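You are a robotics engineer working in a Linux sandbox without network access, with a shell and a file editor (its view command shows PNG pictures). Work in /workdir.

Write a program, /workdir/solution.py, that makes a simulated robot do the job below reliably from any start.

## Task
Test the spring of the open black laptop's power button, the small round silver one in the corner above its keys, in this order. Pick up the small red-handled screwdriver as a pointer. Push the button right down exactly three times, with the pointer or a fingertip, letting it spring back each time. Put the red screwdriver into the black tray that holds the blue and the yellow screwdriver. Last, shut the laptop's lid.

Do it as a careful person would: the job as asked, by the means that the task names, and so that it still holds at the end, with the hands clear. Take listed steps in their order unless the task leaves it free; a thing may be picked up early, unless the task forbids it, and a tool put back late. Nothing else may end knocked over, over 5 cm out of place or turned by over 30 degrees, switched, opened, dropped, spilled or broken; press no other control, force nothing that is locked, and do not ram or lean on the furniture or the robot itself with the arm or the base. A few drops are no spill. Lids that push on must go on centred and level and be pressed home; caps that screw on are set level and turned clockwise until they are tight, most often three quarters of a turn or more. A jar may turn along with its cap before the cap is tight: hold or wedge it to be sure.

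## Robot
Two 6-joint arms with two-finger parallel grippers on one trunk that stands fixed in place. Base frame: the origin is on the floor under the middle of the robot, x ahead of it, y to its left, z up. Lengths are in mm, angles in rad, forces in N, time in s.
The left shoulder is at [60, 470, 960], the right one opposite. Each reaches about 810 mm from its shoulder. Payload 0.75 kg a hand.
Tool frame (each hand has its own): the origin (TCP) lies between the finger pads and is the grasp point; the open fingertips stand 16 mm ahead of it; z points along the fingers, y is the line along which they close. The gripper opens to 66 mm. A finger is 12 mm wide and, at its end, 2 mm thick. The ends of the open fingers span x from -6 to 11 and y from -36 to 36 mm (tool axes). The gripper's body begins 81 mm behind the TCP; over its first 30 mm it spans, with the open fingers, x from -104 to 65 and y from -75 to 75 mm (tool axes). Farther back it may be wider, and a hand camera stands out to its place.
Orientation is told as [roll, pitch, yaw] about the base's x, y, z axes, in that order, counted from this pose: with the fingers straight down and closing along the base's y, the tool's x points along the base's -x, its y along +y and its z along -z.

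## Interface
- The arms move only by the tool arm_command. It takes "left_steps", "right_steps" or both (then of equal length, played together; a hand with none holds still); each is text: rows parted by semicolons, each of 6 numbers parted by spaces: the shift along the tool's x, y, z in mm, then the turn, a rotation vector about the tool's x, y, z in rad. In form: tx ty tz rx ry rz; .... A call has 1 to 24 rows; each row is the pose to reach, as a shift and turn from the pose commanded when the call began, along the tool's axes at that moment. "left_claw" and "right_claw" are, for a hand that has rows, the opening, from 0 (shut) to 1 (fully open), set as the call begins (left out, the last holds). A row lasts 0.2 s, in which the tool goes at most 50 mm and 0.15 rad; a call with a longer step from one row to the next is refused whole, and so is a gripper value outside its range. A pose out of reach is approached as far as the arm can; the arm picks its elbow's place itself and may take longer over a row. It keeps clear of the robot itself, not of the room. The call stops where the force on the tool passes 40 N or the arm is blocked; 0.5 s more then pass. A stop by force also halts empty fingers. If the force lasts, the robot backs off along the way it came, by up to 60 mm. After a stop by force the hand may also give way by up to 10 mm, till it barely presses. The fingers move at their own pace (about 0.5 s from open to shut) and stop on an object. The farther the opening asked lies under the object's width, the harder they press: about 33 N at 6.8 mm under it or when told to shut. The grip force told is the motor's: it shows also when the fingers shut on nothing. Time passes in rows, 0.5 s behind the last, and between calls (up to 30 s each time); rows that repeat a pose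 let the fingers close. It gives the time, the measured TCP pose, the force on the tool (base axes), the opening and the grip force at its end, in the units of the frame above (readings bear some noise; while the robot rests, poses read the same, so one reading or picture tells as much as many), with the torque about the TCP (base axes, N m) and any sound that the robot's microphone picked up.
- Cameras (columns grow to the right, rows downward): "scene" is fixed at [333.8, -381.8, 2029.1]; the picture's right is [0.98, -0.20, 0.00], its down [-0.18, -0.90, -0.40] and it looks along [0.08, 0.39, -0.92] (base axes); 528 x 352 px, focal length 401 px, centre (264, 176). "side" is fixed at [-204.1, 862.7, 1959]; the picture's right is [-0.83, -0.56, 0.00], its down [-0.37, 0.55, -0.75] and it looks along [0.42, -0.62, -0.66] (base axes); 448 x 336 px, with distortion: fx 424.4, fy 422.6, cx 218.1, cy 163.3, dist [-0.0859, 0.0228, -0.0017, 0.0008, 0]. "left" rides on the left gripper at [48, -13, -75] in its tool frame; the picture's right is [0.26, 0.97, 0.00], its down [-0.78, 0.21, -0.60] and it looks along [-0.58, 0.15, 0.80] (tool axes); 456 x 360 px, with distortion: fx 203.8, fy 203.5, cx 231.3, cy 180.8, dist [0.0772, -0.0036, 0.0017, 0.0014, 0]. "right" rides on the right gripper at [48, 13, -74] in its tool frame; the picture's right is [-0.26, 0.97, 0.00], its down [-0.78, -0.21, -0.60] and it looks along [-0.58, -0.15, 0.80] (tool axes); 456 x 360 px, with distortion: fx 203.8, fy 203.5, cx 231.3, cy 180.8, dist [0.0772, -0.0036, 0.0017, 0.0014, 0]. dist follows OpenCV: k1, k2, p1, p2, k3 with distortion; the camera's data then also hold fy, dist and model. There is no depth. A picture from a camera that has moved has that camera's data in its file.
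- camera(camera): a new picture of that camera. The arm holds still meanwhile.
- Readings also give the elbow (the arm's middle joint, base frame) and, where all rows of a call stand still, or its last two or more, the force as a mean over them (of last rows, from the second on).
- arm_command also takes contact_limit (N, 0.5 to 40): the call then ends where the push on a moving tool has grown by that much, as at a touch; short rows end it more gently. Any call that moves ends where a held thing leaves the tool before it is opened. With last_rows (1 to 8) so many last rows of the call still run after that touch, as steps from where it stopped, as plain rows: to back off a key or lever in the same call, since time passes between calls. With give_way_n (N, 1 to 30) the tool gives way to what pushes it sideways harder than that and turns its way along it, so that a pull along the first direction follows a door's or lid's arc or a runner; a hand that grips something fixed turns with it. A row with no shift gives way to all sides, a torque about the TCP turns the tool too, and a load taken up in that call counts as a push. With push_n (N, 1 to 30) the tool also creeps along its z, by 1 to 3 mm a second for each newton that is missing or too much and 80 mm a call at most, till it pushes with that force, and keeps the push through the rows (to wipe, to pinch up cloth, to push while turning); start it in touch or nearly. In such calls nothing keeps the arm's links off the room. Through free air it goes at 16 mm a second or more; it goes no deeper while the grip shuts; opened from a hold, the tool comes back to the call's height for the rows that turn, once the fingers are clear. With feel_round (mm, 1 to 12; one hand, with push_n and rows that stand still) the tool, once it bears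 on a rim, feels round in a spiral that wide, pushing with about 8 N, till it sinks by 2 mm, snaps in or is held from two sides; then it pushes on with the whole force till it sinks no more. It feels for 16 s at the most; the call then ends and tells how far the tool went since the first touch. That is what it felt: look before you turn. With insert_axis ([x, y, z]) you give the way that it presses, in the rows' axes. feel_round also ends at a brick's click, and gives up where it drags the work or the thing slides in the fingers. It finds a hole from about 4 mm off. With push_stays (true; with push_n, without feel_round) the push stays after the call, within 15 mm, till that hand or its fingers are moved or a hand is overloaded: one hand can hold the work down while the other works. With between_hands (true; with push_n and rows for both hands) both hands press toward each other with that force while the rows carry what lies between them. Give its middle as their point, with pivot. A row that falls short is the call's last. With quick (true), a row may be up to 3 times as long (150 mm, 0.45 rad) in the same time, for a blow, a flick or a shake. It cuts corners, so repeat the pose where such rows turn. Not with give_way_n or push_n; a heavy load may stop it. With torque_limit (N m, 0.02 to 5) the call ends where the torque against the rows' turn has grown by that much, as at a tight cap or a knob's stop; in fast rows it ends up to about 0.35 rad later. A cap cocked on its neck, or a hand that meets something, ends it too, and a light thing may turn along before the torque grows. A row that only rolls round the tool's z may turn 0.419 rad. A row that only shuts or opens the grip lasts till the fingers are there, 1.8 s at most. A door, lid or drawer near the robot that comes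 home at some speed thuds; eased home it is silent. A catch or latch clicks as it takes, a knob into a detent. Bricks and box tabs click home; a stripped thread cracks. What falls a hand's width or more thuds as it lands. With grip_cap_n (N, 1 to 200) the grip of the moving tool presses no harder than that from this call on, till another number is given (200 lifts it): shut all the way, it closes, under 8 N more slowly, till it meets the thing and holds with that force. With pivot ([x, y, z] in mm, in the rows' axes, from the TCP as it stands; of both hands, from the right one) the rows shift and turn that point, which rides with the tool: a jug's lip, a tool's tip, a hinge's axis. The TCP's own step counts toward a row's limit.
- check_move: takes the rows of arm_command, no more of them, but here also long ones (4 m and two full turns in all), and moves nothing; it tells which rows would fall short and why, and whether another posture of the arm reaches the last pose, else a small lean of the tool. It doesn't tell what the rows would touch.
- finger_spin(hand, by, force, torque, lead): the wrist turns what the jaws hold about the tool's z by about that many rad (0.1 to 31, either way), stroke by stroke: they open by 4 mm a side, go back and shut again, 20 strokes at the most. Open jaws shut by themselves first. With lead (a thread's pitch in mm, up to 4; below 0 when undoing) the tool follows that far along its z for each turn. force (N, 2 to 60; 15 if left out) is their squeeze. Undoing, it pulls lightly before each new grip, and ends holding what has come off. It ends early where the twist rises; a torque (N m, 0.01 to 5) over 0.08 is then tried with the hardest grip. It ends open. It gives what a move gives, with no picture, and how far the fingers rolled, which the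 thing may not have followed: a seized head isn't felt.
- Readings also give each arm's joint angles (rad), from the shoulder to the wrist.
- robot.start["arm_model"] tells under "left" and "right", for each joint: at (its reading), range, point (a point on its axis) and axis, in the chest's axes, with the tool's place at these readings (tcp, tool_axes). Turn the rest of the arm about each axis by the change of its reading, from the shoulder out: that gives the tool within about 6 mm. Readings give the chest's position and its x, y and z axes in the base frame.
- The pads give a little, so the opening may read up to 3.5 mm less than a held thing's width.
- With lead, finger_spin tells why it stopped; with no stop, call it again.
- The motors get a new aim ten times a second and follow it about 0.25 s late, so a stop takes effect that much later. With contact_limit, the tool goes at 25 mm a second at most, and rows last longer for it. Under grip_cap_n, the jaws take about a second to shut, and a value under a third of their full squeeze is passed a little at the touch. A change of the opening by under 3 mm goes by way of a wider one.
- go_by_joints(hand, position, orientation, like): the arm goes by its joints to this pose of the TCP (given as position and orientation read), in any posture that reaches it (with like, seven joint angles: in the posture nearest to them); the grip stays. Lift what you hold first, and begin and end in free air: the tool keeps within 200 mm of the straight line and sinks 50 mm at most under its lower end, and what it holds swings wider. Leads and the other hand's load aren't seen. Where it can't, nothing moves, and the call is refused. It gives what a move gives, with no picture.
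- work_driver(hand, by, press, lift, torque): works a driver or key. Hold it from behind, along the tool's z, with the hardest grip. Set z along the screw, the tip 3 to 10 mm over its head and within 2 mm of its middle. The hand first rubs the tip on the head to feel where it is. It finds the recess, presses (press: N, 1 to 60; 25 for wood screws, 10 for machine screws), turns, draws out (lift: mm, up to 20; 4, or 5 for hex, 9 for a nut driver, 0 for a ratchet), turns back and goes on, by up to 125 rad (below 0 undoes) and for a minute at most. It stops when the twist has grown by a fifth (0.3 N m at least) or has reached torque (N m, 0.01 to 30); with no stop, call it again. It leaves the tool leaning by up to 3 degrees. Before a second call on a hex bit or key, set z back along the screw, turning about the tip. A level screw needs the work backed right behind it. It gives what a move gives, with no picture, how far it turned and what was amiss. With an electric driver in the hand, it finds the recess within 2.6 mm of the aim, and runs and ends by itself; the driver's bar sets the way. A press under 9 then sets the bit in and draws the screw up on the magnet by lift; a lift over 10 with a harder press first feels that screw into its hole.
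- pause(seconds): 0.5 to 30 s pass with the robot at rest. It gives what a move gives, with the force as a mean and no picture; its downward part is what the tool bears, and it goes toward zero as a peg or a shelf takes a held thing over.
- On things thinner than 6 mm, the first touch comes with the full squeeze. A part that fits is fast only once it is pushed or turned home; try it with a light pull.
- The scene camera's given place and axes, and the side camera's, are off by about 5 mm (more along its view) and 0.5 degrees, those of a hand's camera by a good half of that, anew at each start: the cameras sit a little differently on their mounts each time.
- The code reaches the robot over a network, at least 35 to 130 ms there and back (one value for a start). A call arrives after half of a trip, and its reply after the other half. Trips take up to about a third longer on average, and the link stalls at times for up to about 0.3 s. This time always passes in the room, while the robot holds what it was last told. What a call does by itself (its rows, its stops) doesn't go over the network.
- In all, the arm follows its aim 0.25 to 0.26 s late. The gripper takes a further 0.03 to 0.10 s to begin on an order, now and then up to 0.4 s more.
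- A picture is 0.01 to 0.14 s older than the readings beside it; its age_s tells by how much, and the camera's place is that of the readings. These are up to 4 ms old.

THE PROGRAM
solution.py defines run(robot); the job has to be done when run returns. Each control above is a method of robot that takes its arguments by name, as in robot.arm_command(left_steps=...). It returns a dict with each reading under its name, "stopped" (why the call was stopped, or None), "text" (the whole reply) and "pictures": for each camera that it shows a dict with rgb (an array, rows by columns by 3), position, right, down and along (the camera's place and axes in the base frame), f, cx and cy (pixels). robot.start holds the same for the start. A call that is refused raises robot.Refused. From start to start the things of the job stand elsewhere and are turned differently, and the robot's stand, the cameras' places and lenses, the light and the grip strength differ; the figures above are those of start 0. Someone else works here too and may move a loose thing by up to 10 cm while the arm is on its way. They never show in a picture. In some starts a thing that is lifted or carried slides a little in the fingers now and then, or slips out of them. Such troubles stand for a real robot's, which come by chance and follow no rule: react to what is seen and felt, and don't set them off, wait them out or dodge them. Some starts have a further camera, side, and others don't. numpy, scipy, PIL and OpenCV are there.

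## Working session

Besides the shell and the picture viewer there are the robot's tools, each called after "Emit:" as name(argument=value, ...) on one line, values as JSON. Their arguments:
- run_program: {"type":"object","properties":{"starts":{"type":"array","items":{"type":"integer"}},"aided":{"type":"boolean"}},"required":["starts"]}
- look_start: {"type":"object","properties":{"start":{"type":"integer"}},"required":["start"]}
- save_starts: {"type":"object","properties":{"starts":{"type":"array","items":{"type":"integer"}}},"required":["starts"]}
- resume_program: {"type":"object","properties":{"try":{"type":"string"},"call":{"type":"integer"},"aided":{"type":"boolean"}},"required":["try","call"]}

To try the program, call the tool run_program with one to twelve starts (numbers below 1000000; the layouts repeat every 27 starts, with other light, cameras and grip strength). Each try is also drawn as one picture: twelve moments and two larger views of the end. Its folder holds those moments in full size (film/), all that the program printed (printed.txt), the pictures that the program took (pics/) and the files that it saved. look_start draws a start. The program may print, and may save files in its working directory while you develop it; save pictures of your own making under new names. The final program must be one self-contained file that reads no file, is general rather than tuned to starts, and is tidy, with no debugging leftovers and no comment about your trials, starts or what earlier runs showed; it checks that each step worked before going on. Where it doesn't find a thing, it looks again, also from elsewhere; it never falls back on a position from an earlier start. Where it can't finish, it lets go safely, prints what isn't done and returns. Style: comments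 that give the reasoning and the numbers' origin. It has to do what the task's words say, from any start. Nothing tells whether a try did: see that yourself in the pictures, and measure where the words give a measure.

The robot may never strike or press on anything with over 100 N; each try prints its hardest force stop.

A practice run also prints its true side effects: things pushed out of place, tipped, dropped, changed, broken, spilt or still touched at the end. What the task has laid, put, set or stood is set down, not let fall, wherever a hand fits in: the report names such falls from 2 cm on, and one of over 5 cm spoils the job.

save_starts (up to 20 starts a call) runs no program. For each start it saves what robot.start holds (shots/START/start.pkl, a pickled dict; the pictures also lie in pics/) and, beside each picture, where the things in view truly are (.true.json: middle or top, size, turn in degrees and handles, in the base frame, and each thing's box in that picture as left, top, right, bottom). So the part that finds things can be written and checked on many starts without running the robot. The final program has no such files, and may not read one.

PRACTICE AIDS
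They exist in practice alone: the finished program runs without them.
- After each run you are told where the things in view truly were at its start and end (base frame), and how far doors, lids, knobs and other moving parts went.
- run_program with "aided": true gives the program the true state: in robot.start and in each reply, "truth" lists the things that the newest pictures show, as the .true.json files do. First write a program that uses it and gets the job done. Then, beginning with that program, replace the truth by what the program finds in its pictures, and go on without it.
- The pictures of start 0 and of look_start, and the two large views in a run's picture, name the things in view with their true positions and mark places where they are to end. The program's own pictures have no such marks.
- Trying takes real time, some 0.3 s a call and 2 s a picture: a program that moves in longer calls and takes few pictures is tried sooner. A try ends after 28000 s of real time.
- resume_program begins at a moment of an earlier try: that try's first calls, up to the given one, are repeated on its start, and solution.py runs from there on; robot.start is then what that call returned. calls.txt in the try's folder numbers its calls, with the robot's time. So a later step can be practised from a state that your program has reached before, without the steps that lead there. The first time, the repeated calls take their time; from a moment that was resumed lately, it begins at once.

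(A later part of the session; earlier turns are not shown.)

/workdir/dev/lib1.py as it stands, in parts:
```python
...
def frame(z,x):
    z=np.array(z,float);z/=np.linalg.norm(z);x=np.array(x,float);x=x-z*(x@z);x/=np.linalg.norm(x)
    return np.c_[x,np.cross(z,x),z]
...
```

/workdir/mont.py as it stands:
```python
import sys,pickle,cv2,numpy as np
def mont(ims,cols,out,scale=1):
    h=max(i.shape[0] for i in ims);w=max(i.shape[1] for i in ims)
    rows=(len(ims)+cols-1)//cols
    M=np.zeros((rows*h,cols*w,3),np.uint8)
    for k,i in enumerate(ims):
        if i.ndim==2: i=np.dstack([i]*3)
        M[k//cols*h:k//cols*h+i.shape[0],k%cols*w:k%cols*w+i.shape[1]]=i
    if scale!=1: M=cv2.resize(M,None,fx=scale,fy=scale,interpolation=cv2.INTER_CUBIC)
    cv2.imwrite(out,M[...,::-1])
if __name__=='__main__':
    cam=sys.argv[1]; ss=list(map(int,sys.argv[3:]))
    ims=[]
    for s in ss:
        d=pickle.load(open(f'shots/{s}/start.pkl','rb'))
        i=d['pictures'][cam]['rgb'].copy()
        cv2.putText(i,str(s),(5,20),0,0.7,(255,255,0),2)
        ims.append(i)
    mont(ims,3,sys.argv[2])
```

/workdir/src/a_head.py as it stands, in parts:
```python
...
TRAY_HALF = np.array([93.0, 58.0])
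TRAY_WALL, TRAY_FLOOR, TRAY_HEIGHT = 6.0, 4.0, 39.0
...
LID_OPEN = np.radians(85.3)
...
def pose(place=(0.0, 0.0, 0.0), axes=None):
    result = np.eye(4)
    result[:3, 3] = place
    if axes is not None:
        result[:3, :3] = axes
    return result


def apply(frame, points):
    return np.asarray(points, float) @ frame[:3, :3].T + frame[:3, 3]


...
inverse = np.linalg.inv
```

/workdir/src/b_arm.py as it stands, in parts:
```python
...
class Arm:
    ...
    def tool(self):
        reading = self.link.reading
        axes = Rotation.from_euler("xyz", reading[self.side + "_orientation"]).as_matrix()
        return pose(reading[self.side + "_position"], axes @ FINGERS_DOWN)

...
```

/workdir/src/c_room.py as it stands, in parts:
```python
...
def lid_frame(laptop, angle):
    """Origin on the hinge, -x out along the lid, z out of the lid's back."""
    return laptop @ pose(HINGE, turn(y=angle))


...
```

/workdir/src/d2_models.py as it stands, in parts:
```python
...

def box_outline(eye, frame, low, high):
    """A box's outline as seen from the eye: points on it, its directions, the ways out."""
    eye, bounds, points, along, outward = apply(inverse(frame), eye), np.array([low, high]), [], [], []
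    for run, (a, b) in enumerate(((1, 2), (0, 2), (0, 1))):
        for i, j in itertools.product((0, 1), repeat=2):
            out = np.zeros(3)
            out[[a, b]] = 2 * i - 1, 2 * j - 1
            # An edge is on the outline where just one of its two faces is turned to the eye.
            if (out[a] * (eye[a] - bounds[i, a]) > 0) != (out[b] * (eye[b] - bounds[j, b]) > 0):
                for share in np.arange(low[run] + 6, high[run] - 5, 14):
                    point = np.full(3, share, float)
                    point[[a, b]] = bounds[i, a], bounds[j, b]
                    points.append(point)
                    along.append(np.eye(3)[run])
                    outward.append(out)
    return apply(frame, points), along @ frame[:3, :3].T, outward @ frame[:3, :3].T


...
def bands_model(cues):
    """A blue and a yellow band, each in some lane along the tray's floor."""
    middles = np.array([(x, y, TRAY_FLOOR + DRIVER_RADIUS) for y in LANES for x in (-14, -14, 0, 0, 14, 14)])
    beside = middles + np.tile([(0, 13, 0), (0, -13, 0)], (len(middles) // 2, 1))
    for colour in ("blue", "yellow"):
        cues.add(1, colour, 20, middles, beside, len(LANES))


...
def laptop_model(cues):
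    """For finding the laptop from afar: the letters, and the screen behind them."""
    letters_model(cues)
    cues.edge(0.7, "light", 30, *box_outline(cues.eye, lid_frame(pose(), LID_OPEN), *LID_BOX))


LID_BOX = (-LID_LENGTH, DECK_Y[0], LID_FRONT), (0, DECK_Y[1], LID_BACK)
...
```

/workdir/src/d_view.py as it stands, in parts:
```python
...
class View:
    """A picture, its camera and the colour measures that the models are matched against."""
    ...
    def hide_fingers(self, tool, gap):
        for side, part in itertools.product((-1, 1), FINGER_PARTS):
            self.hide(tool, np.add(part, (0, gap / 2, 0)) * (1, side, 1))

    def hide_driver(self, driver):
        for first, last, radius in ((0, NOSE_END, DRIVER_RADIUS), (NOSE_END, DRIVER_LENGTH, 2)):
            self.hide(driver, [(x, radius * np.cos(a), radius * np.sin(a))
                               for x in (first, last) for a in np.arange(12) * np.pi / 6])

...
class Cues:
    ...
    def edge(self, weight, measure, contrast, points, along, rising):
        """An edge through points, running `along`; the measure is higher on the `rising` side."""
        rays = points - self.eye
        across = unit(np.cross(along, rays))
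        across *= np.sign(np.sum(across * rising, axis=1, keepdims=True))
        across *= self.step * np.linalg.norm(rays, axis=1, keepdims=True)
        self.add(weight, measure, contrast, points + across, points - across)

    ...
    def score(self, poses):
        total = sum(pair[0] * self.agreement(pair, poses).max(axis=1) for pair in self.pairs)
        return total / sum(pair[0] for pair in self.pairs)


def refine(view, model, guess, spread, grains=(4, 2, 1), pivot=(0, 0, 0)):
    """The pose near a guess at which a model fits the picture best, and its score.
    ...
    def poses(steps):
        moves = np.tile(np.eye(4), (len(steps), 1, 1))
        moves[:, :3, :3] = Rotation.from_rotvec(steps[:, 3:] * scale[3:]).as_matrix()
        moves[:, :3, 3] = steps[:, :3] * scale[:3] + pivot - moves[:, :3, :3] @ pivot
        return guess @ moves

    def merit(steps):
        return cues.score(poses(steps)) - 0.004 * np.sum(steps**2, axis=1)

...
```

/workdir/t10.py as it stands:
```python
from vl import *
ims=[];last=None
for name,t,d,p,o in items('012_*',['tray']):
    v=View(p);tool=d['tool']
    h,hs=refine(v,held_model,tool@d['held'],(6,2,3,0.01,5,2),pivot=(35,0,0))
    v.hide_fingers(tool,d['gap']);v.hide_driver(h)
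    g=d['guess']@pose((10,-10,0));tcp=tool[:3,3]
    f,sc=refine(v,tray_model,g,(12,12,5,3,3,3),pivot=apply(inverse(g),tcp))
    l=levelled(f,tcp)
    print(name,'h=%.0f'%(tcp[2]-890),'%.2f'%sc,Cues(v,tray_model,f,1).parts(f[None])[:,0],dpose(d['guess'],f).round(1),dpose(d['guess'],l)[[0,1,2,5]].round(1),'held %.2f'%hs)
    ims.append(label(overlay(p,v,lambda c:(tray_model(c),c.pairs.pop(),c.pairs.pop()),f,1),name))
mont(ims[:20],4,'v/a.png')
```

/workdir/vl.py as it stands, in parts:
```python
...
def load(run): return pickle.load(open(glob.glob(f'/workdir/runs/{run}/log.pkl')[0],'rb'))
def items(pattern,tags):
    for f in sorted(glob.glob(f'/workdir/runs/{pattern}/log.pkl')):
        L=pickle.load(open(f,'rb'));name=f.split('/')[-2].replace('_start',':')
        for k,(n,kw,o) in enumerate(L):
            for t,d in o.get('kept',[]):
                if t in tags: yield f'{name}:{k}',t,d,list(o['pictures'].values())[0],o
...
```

View /workdir/v/a.png

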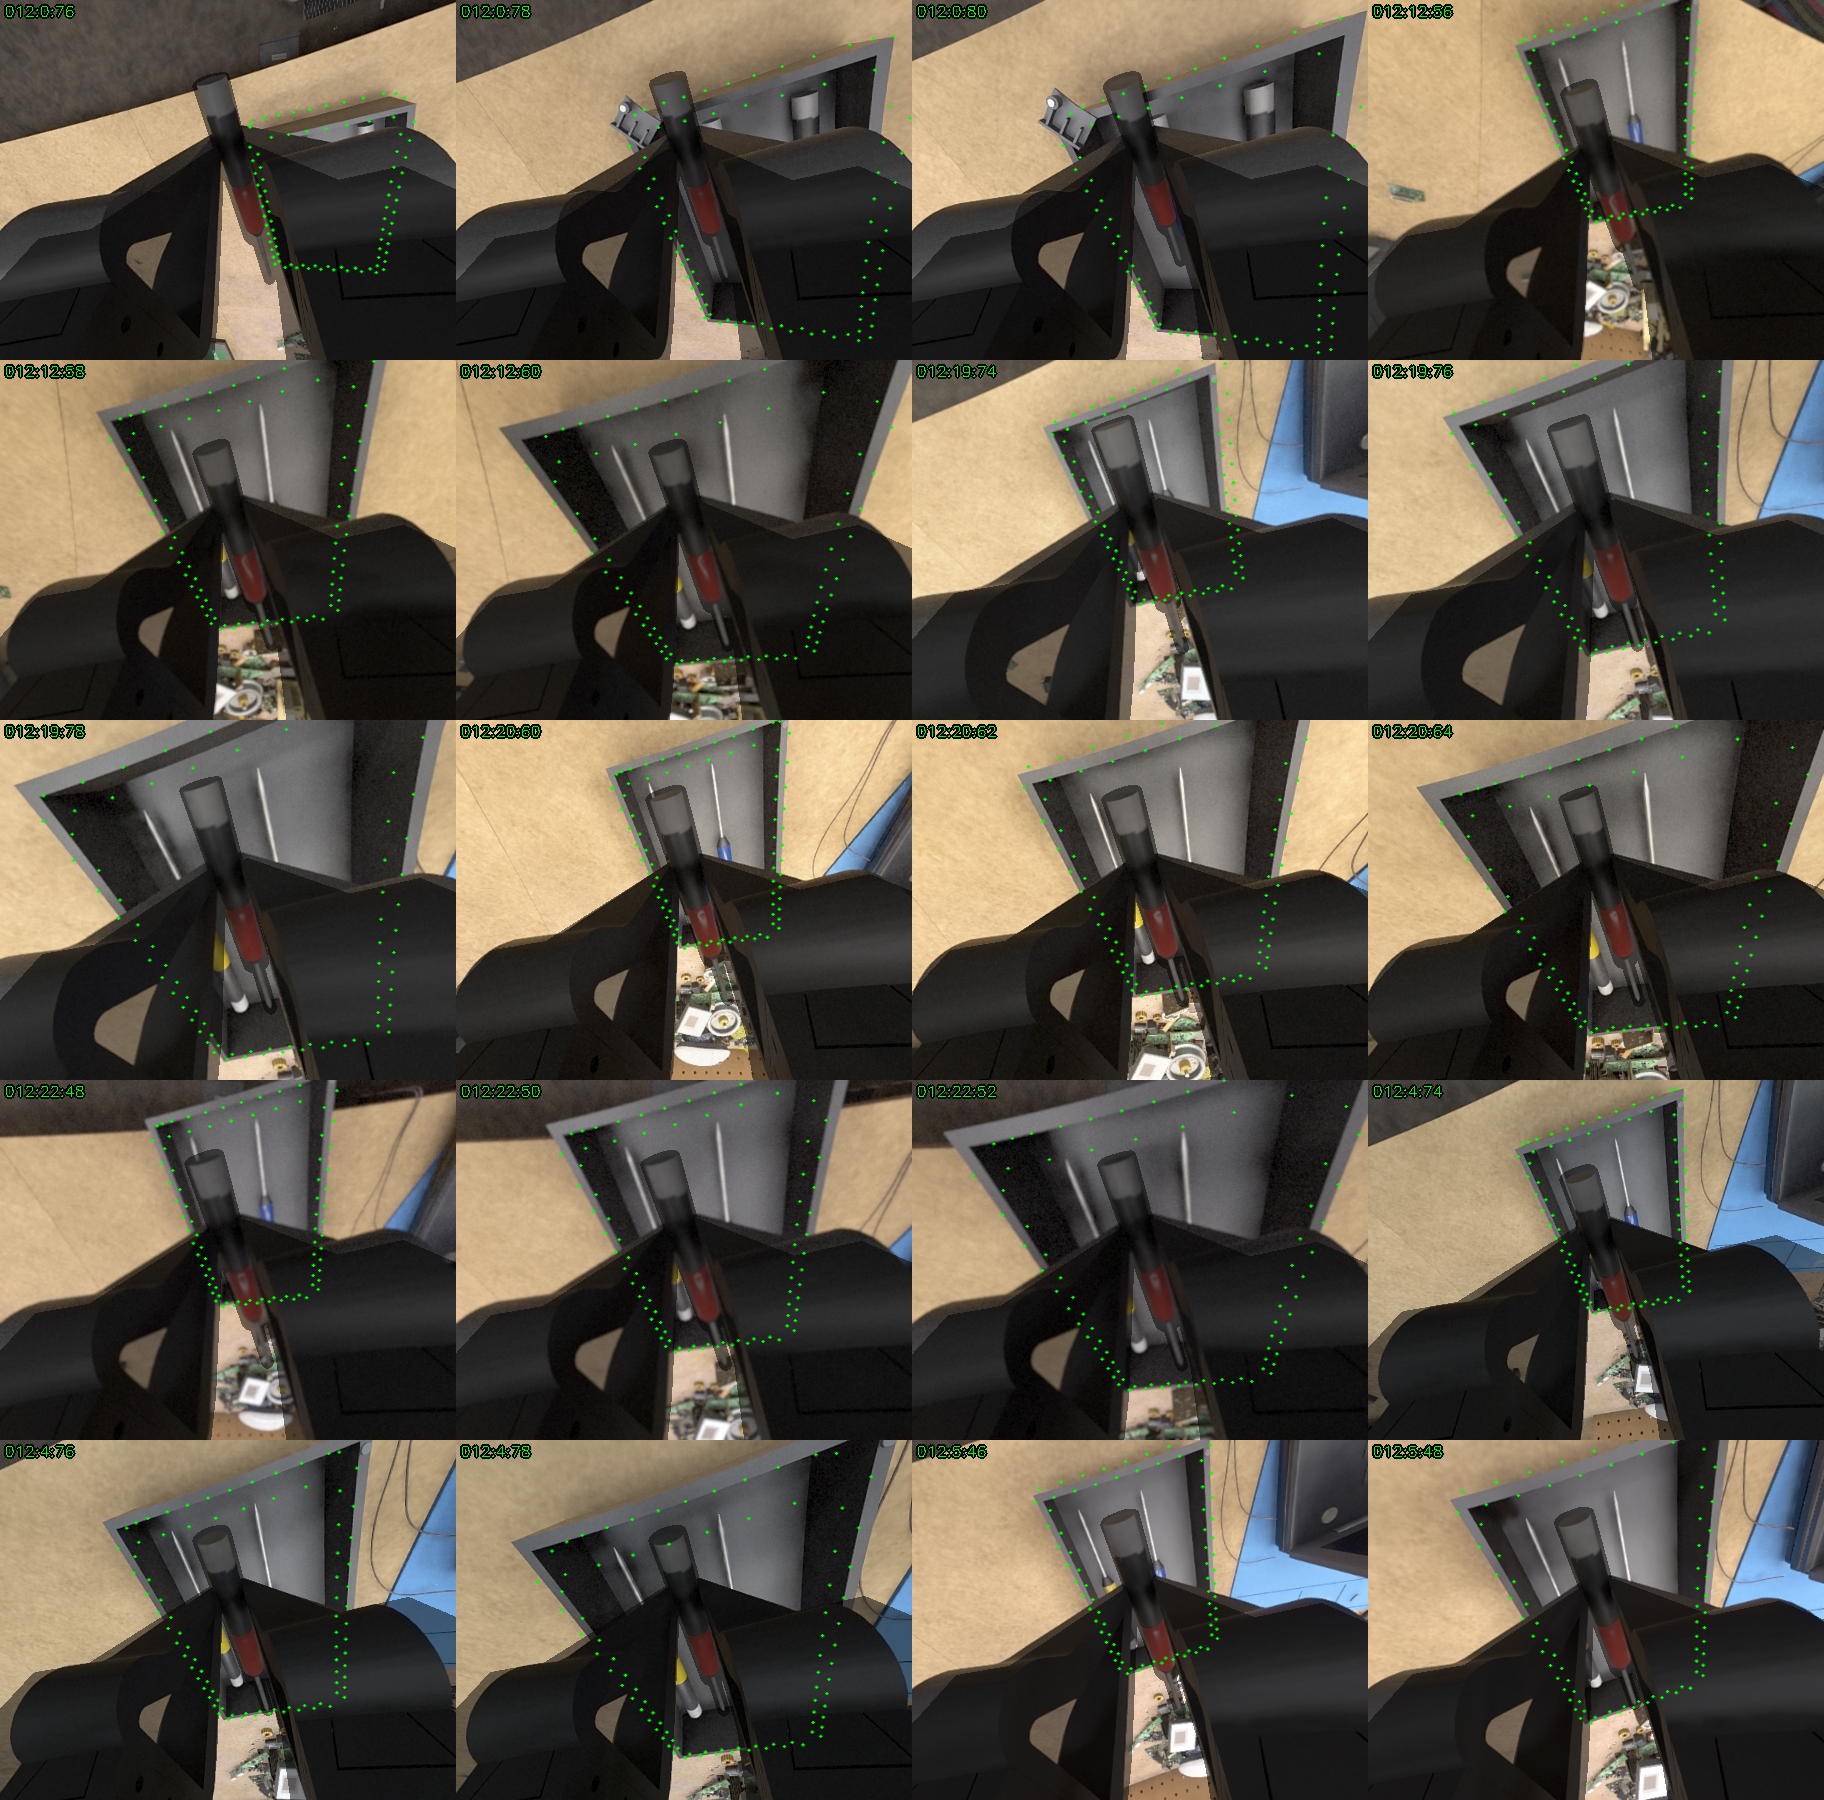

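```bash
cd /workdir && export OMP_NUM_THREADS=1 OPENBLAS_NUM_THREADS=1 && python - <<'EOF'
s=open('/workdir/src/d2_models.py').read()
old=s[s.index('def box_outline'):s.index('LANES =')]
new='''def box_edges(eye, frame, low, high, wanted):
    """Points on some edges of a box, with the edges' directions and the ways out from them.

    `wanted` picks an edge by its way out and by how many of its two faces the eye sees.
    """
    eye, bounds, found = apply(inverse(frame), eye), np.array([low, high], float), []
    for run, (a, b) in enumerate(((1, 2), (0, 2), (0, 1))):
        for i, j in itertools.product((0, 1), repeat=2):
            point, out = bounds[0] + 3, np.zeros(3)
            point[[a, b]], out[[a, b]] = (bounds[i, a], bounds[j, b]), (2 * i - 1, 2 * j - 1)
            while wanted(out, np.sum(out * (eye - point) > 0)) and point[run] < high[run] - 2:
                found.append((point.copy(), np.eye(3)[run], out))
                # About evenly spaced in the picture.
                point[run] += min(14, 0.04 * np.linalg.norm(point - eye))
    points, along, outward = np.transpose(found, (1, 0, 2)) @ frame[:3, :3].T
    return points + frame[:3, 3], along, outward


def on_outline(_, faces):
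    return faces == 1


def walls_model(cues):
    """A black box on the wooden bench; its rim is grey, and lighter than the walls inside."""
    outer = (*-TRAY_HALF, 0), (*TRAY_HALF, TRAY_HEIGHT)
    inner = (*TRAY_WALL - TRAY_HALF, 0), (*TRAY_HALF - TRAY_WALL, TRAY_HEIGHT)
    cues.edge(2, "light", 30, *box_edges(cues.eye, pose(), *outer, on_outline))
    points, along, outward = box_edges(cues.eye, pose(), *outer, lambda out, _: out[2] > 0)
    cues.edge(1, "yellow", 10, points, along, outward * (1, 1, 0))
    points, along, outward = box_edges(cues.eye, pose(), *inner, lambda out, faces: out[2] > 0 and faces == 1)
    cues.edge(1, "light", 15, points, along, outward * (1, 1, 0))


def tray_model(cues):
    walls_model(cues)
    bands_model(cues)


'''
s=s.replace(old,new)
s=s.replace("*box_outline(cues.eye, lid_frame(pose(), LID_OPEN), *LID_BOX))","*box_edges(cues.eye, lid_frame(pose(), LID_OPEN), *LID_BOX, on_outline))")
open('/workdir/src/d2_models.py','w').write(s)
s=open('/workdir/src/d_view.py').read()
s=s.replace("return cues.score(poses(steps)) - 0.004 * np.sum(steps**2, axis=1)","return cues.score(poses(steps)) / (1 + 0.008 * np.sum(steps**2, axis=1))")
open('/workdir/src/d_view.py','w').write(s)
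s=open('/workdir/t10.py').read().replace('lambda c:(tray_model(c),c.pairs.pop(),c.pairs.pop())','walls_model').replace('tray_model','walls_model')
open('/workdir/t10.py','w').write(s)
EOF
python t10.py
```

```text
012:0:76 h=124 0.12 [0.14 0.12 0.02] [ -5.  -14.   -4.    5.9   3.9   2.3] [  4.7 -28.2  -5.8   2.4] held 0.51
012:0:78 h=53 0.22 [0.21 0.28 0.15] [  1.  -12.5   2.4   0.    4.1   3.6] [  5.5 -12.4  -2.5   3.6] held 0.63
012:0:80 h=40 0.22 [0.21 0.28 0.12] [  0.9 -12.    1.4   1.6   4.    3.5] [  4.4 -13.3  -2.6   3.5] held 0.63
012:12:56 h=121 0.28 [0.2  0.37 0.32] [-5.3 -0.9 -1.6 -1.3  2.7 -0.9] [ 0.9  2.   0.6 -0.9] held 0.53
012:12:58 h=62 0.22 [0.19 0.31 0.19] [-3.  -1.  -1.8 -0.6  2.1 -1.1] [-0.4 -0.3 -0.2 -1.1] held 0.58
012:12:60 h=30 0.19 [0.17 0.29 0.12] [-1.5 -2.  -1.3  3.   1.1 -1.4] [-0.8 -4.2 -1.  -1.4] held 0.60
012:19:74 h=119 0.28 [0.21 0.36 0.35] [ -1.5 -10.7   6.4  -3.3  -0.7   1.6] [-3.  -3.7  6.1  1.6] held 0.59
012:19:76 h=61 0.23 [0.22 0.32 0.13] [-1.6 -6.6  6.4  1.  -1.   2.3] [-2.7 -7.8  5.7  2.3] held 0.62
012:19:78 h=29 0.21 [0.22 0.28 0.09] [-2.  -5.4  6.   1.  -0.6  2.3] [-2.3 -6.   5.5  2.3] held 0.65
012:20:60 h=120 0.31 [0.24 0.39 0.31] [ 1.6  0.7  1.9  1.6 -0.3 -1.3] [ 1.  -2.9  1.3 -1.3] held 0.62
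012:20:62 h=60 0.24 [0.23 0.33 0.12] [ 2.3  0.6  2.2  4.5 -1.7 -1.1] [ 0.2 -4.8 -0.  -1.1] held 0.70
012:20:64 h=28 0.19 [0.22 0.28 0.05] [ 1.2  0.9 -0.3 -1.3  0.  -1.1] [ 1.2  1.8  0.  -1.1] held 0.66
012:22:48 h=120 0.24 [0.21 0.22 0.29] [ 1.7 -1.   1.9  1.7  1.3 -2.3] [ 4.6 -4.8  2.6 -2.3] held 0.52
012:22:50 h=62 0.20 [0.21 0.18 0.21] [ 2.2 -1.7  0.6 -0.1  1.9 -2.3] [ 4.5 -1.6  2.2 -2.3] held 0.59
012:22:52 h=30 0.18 [0.22 0.14 0.11] [ 3.  -2.8  1.1  3.4  0.6 -2.5] [ 3.4 -5.   1.1 -2.5] held 0.56
012:4:74 h=122 0.30 [0.25 0.4  0.29] [ 1.4 -1.6 -0.6 -1.1  1.3  1.6] [4.3 1.  0.8 1.6] held 0.57
012:4:76 h=61 0.25 [0.21 0.36 0.19] [ 1.6 -1.1 -2.3 -4.8  1.5  1.7] [ 3.5  5.  -0.   1.7] held 0.64
012:4:78 h=28 0.21 [0.21 0.32 0.07] [ 2.8 -0.8 -1.7 -0.5  0.6  1.7] [ 3.2 -0.4 -1.1  1.7] held 0.62
012:5:46 h=124 0.27 [0.19 0.4  0.3 ] [-4.3  0.4  5.5  1.4  0.9 -0.8] [-2.4 -2.8  5.8 -0.8] held 0.57
012:5:48 h=65 0.22 [0.17 0.34 0.17] [-2.2 -0.5  4.9  1.   0.8 -1.4] [-1.2 -1.7  5.2 -1.4] held 0.67
012:5:50 h=33 0.20 [0.18 0.29 0.16] [-3.3  0.4  4.5 -1.2  1.4 -0.4] [-2.4  1.2  5.8 -0.4] held 0.65
```

View /workdir/v/a.png

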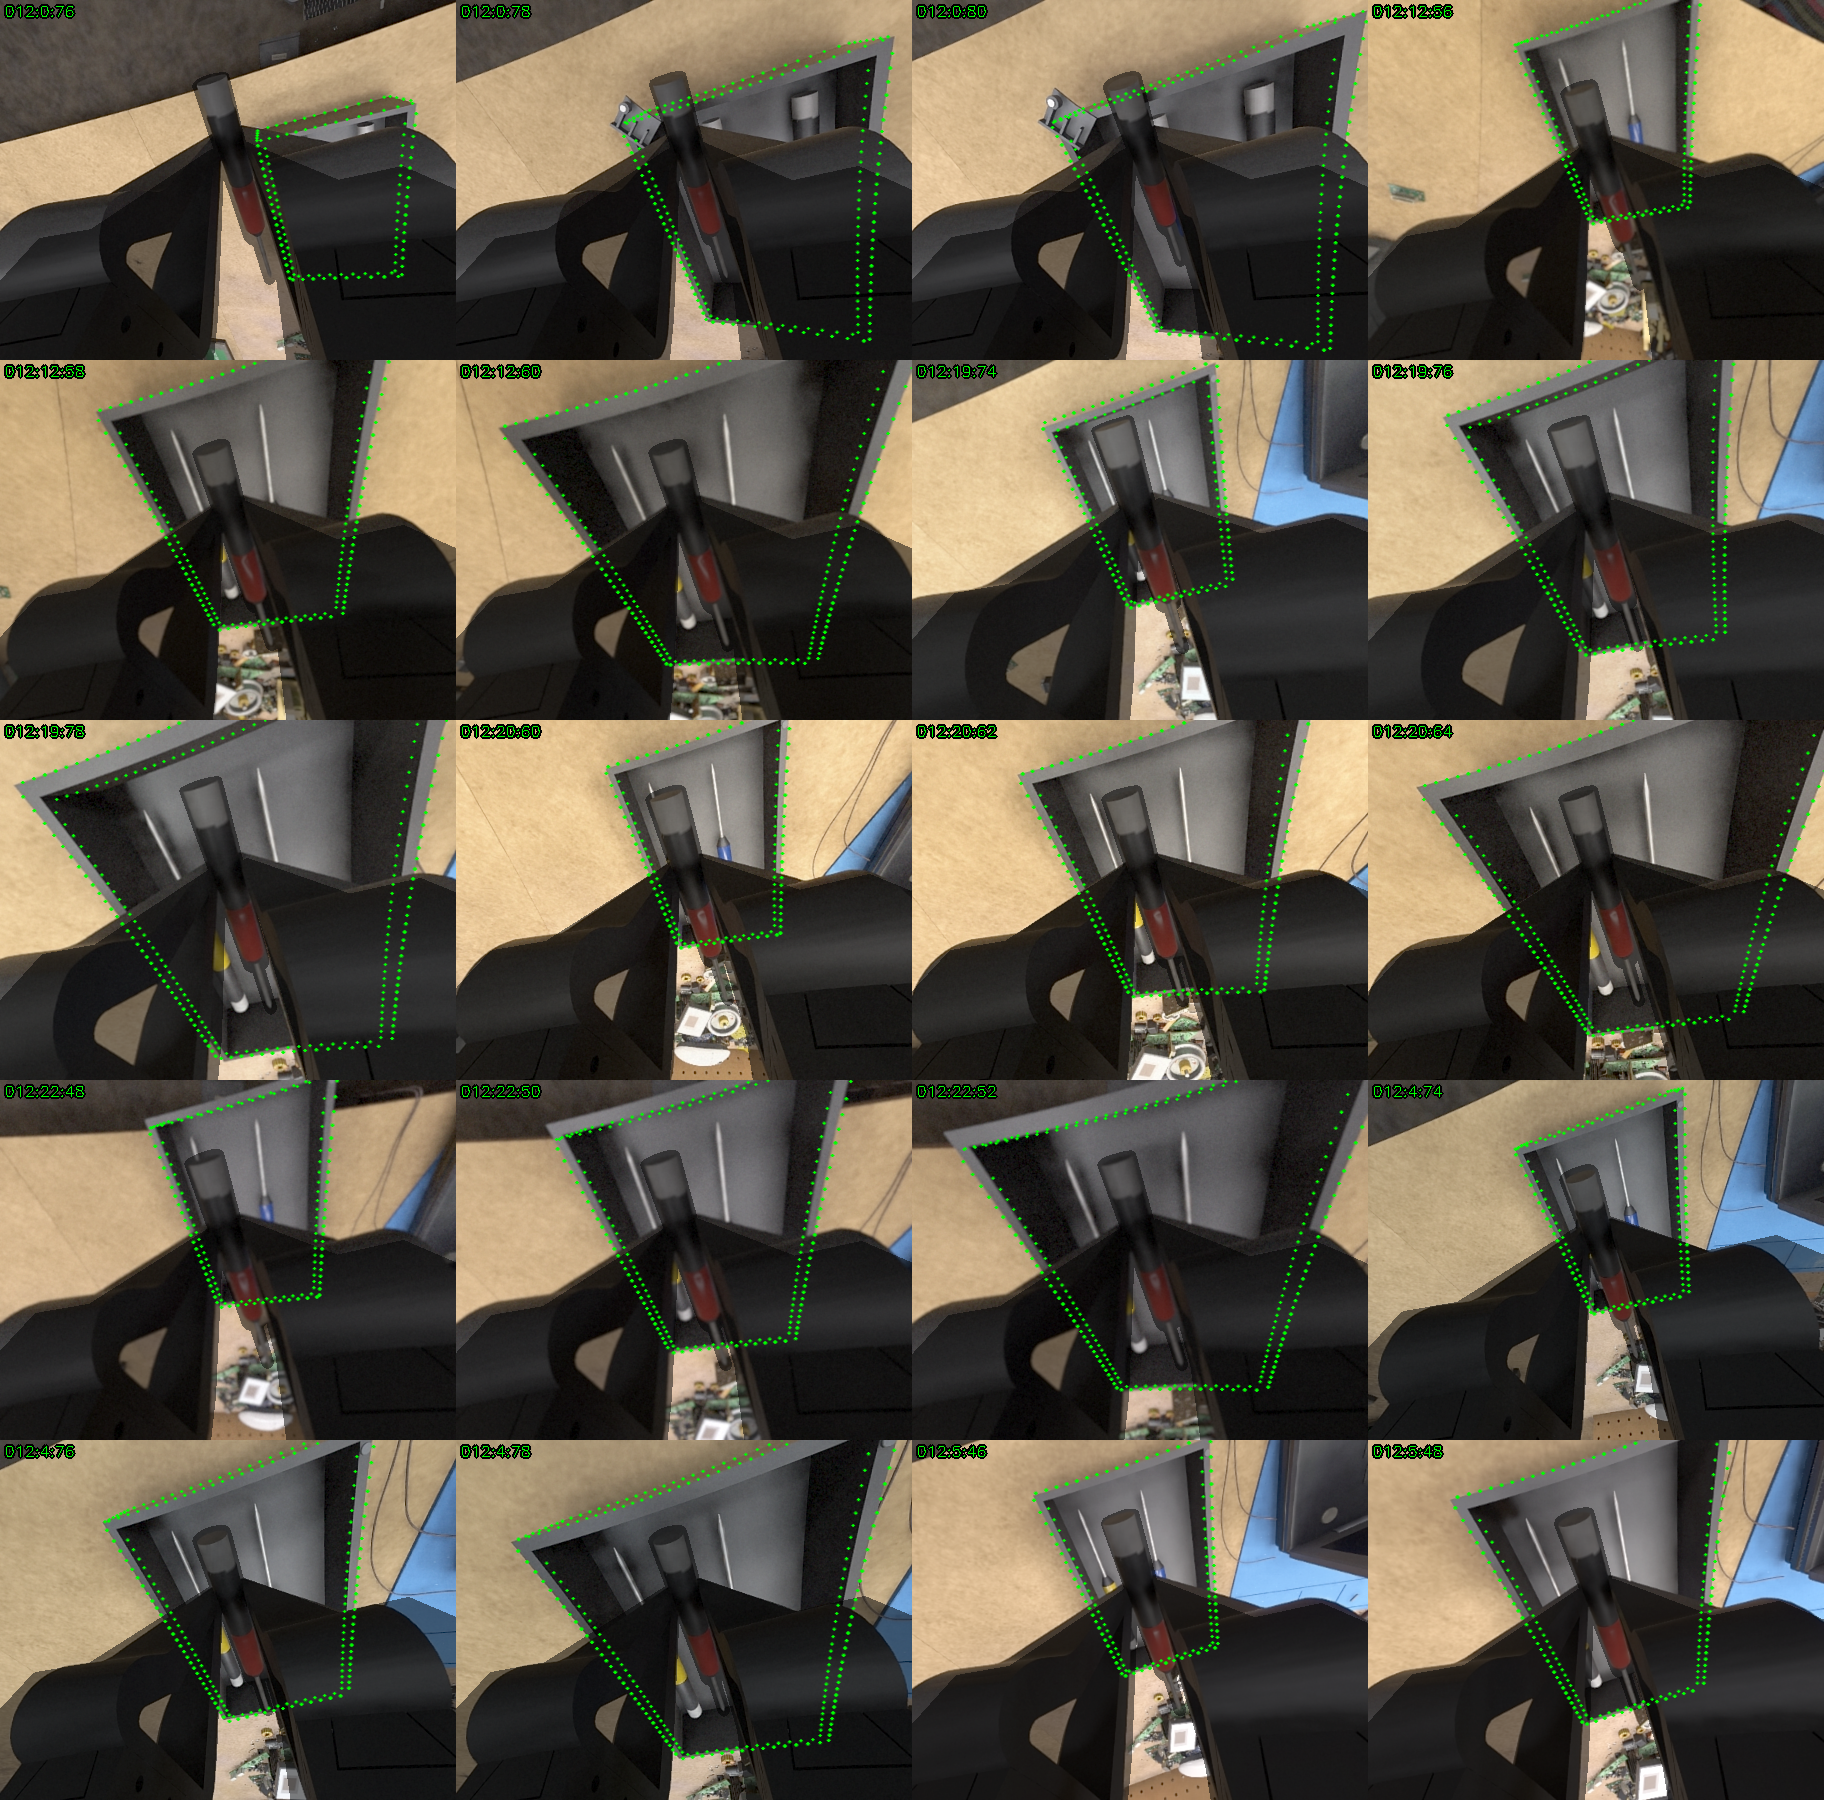

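```bash
cd /workdir && export OMP_NUM_THREADS=1 OPENBLAS_NUM_THREADS=1 && cat > t11.py <<'EOF'
import vl
from vl import *
D=[]
for name,t,d,p,o in list(items('015_*',['caltray']))+list(items('012_*',['tray']))[3::3]:
    v=View(p);tool=d['tool']
    v.hide_fingers(tool,d['gap'])
    if 'held' in d: v.hide_driver(tool@d['held'])
    g=d['guess']
    f,sc=refine(v,walls_model,g,(8,8,5,3,3,3),pivot=apply(inverse(g),tool[:3,3]))
    D.append([v,f]);print(name,'%.2f'%sc,end=' ')
def total(update=False):
    t=0
    for d in D:
        f,sc=refine(d[0],walls_model,d[1],(2,2,2,1,1,1),(1,));t+=sc
        if update:d[1]=f
    return t/len(D)
print()
for w in (2.5,3,3.5,4,4.5,5,6):
    vl.TRAY_WALL=w;print('wall',w,'%.3f'%total())
vl.TRAY_WALL=4;total(True)
for x in (90,91.5,93,94.5,96):
    vl.TRAY_HALF=np.array([x,58.]);print('x',x,'%.3f'%total())
vl.TRAY_HALF=np.array([93,58.])
for h in (35,37,39,41,43):
    vl.TRAY_HEIGHT=h;print('h',h,'%.3f'%total())
EOF
python t11.py; python - <<'EOF'
import json,glob
for f in glob.glob('/workdir/shots/5/**/*scene*.true.json',recursive=True):
    d=json.load(open(f))
    for x in (d if isinstance(d,list) else d.get('things',d)):
        if 'tray' in x['name'] or 'screwdriver' in x['name'] or 'lap' in x['name']: print(x)
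EOF
```

```text
015:19:11 0.58 015:19:13 0.34 015:19:15 0.27 015:19:17 0.52 015:5:11 0.57 015:5:13 0.33 015:5:15 0.26 015:5:17 0.45 012:12:56 0.28 012:19:74 0.28 012:20:60 0.31 012:22:48 0.24 012:4:74 0.30 012:5:46 0.27 
wall 2.5 0.381
wall 3 0.396
wall 3.5 0.403
wall 4 0.405
wall 4.5 0.402
wall 5 0.394
wall 6 0.357
x 90 0.405
x 91.5 0.406
x 93 0.408
x 94.5 0.405
x 96 0.401
h 35 0.405
h 37 0.408
h 39 0.408
h 41 0.406
h 43 0.401
{'name': 'precision screwdriver', 'centre': [511.0, -337.0, 887.0], 'size': [13.0, 154.0, 13.0], 'yaw': 87.0, 'tilt': 0, 'foot_top_z': [880.0, 893.0], 'box': [131, 137, 176, 183]}
{'name': 'screwdriver tray', 'top': [482.0, -241.0, 884.0], 'size': [104.0, 174.0], 'yaw': -90.0}
{'name': 'laptop lid', 'centre': [483.0, 50.0, 1017.0], 'handles': [[475.0, 49.0, 1127.0]], 'moves': 'turns', 'axis': [-0.06, 1.0, 0.0], 'pivot': [490.0, 50.0, 910.0], 'now': 85.3, 'shut_open': [0.0, 120.0], 'box': [220, 216, 348, 315]}
{'name': 'precision screwdriver', 'centre': [480.0, -279.0, 891.0], 'size': [13.0, 154.0, 13.0], 'yaw': -93.0, 'tilt': 0, 'foot_top_z': [884.0, 897.0], 'box': [154, 144, 200, 190]}
{'name': 'screwdriver tray', 'centre': [482.0, -241.0, 900.0], 'size': [116.0, 186.0, 40.0], 'yaw': -93.0, 'tilt': 0, 'foot_top_z': [880.0, 919.0], 'box': [143, 133, 232, 221]}
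{'name': 'precision screwdriver', 'centre': [483.0, -227.0, 891.0], 'size': [13.0, 154.0, 13.0], 'yaw': -93.0, 'tilt': 0, 'foot_top_z': [884.0, 897.0], 'box': [170, 159, 215, 205]}
```

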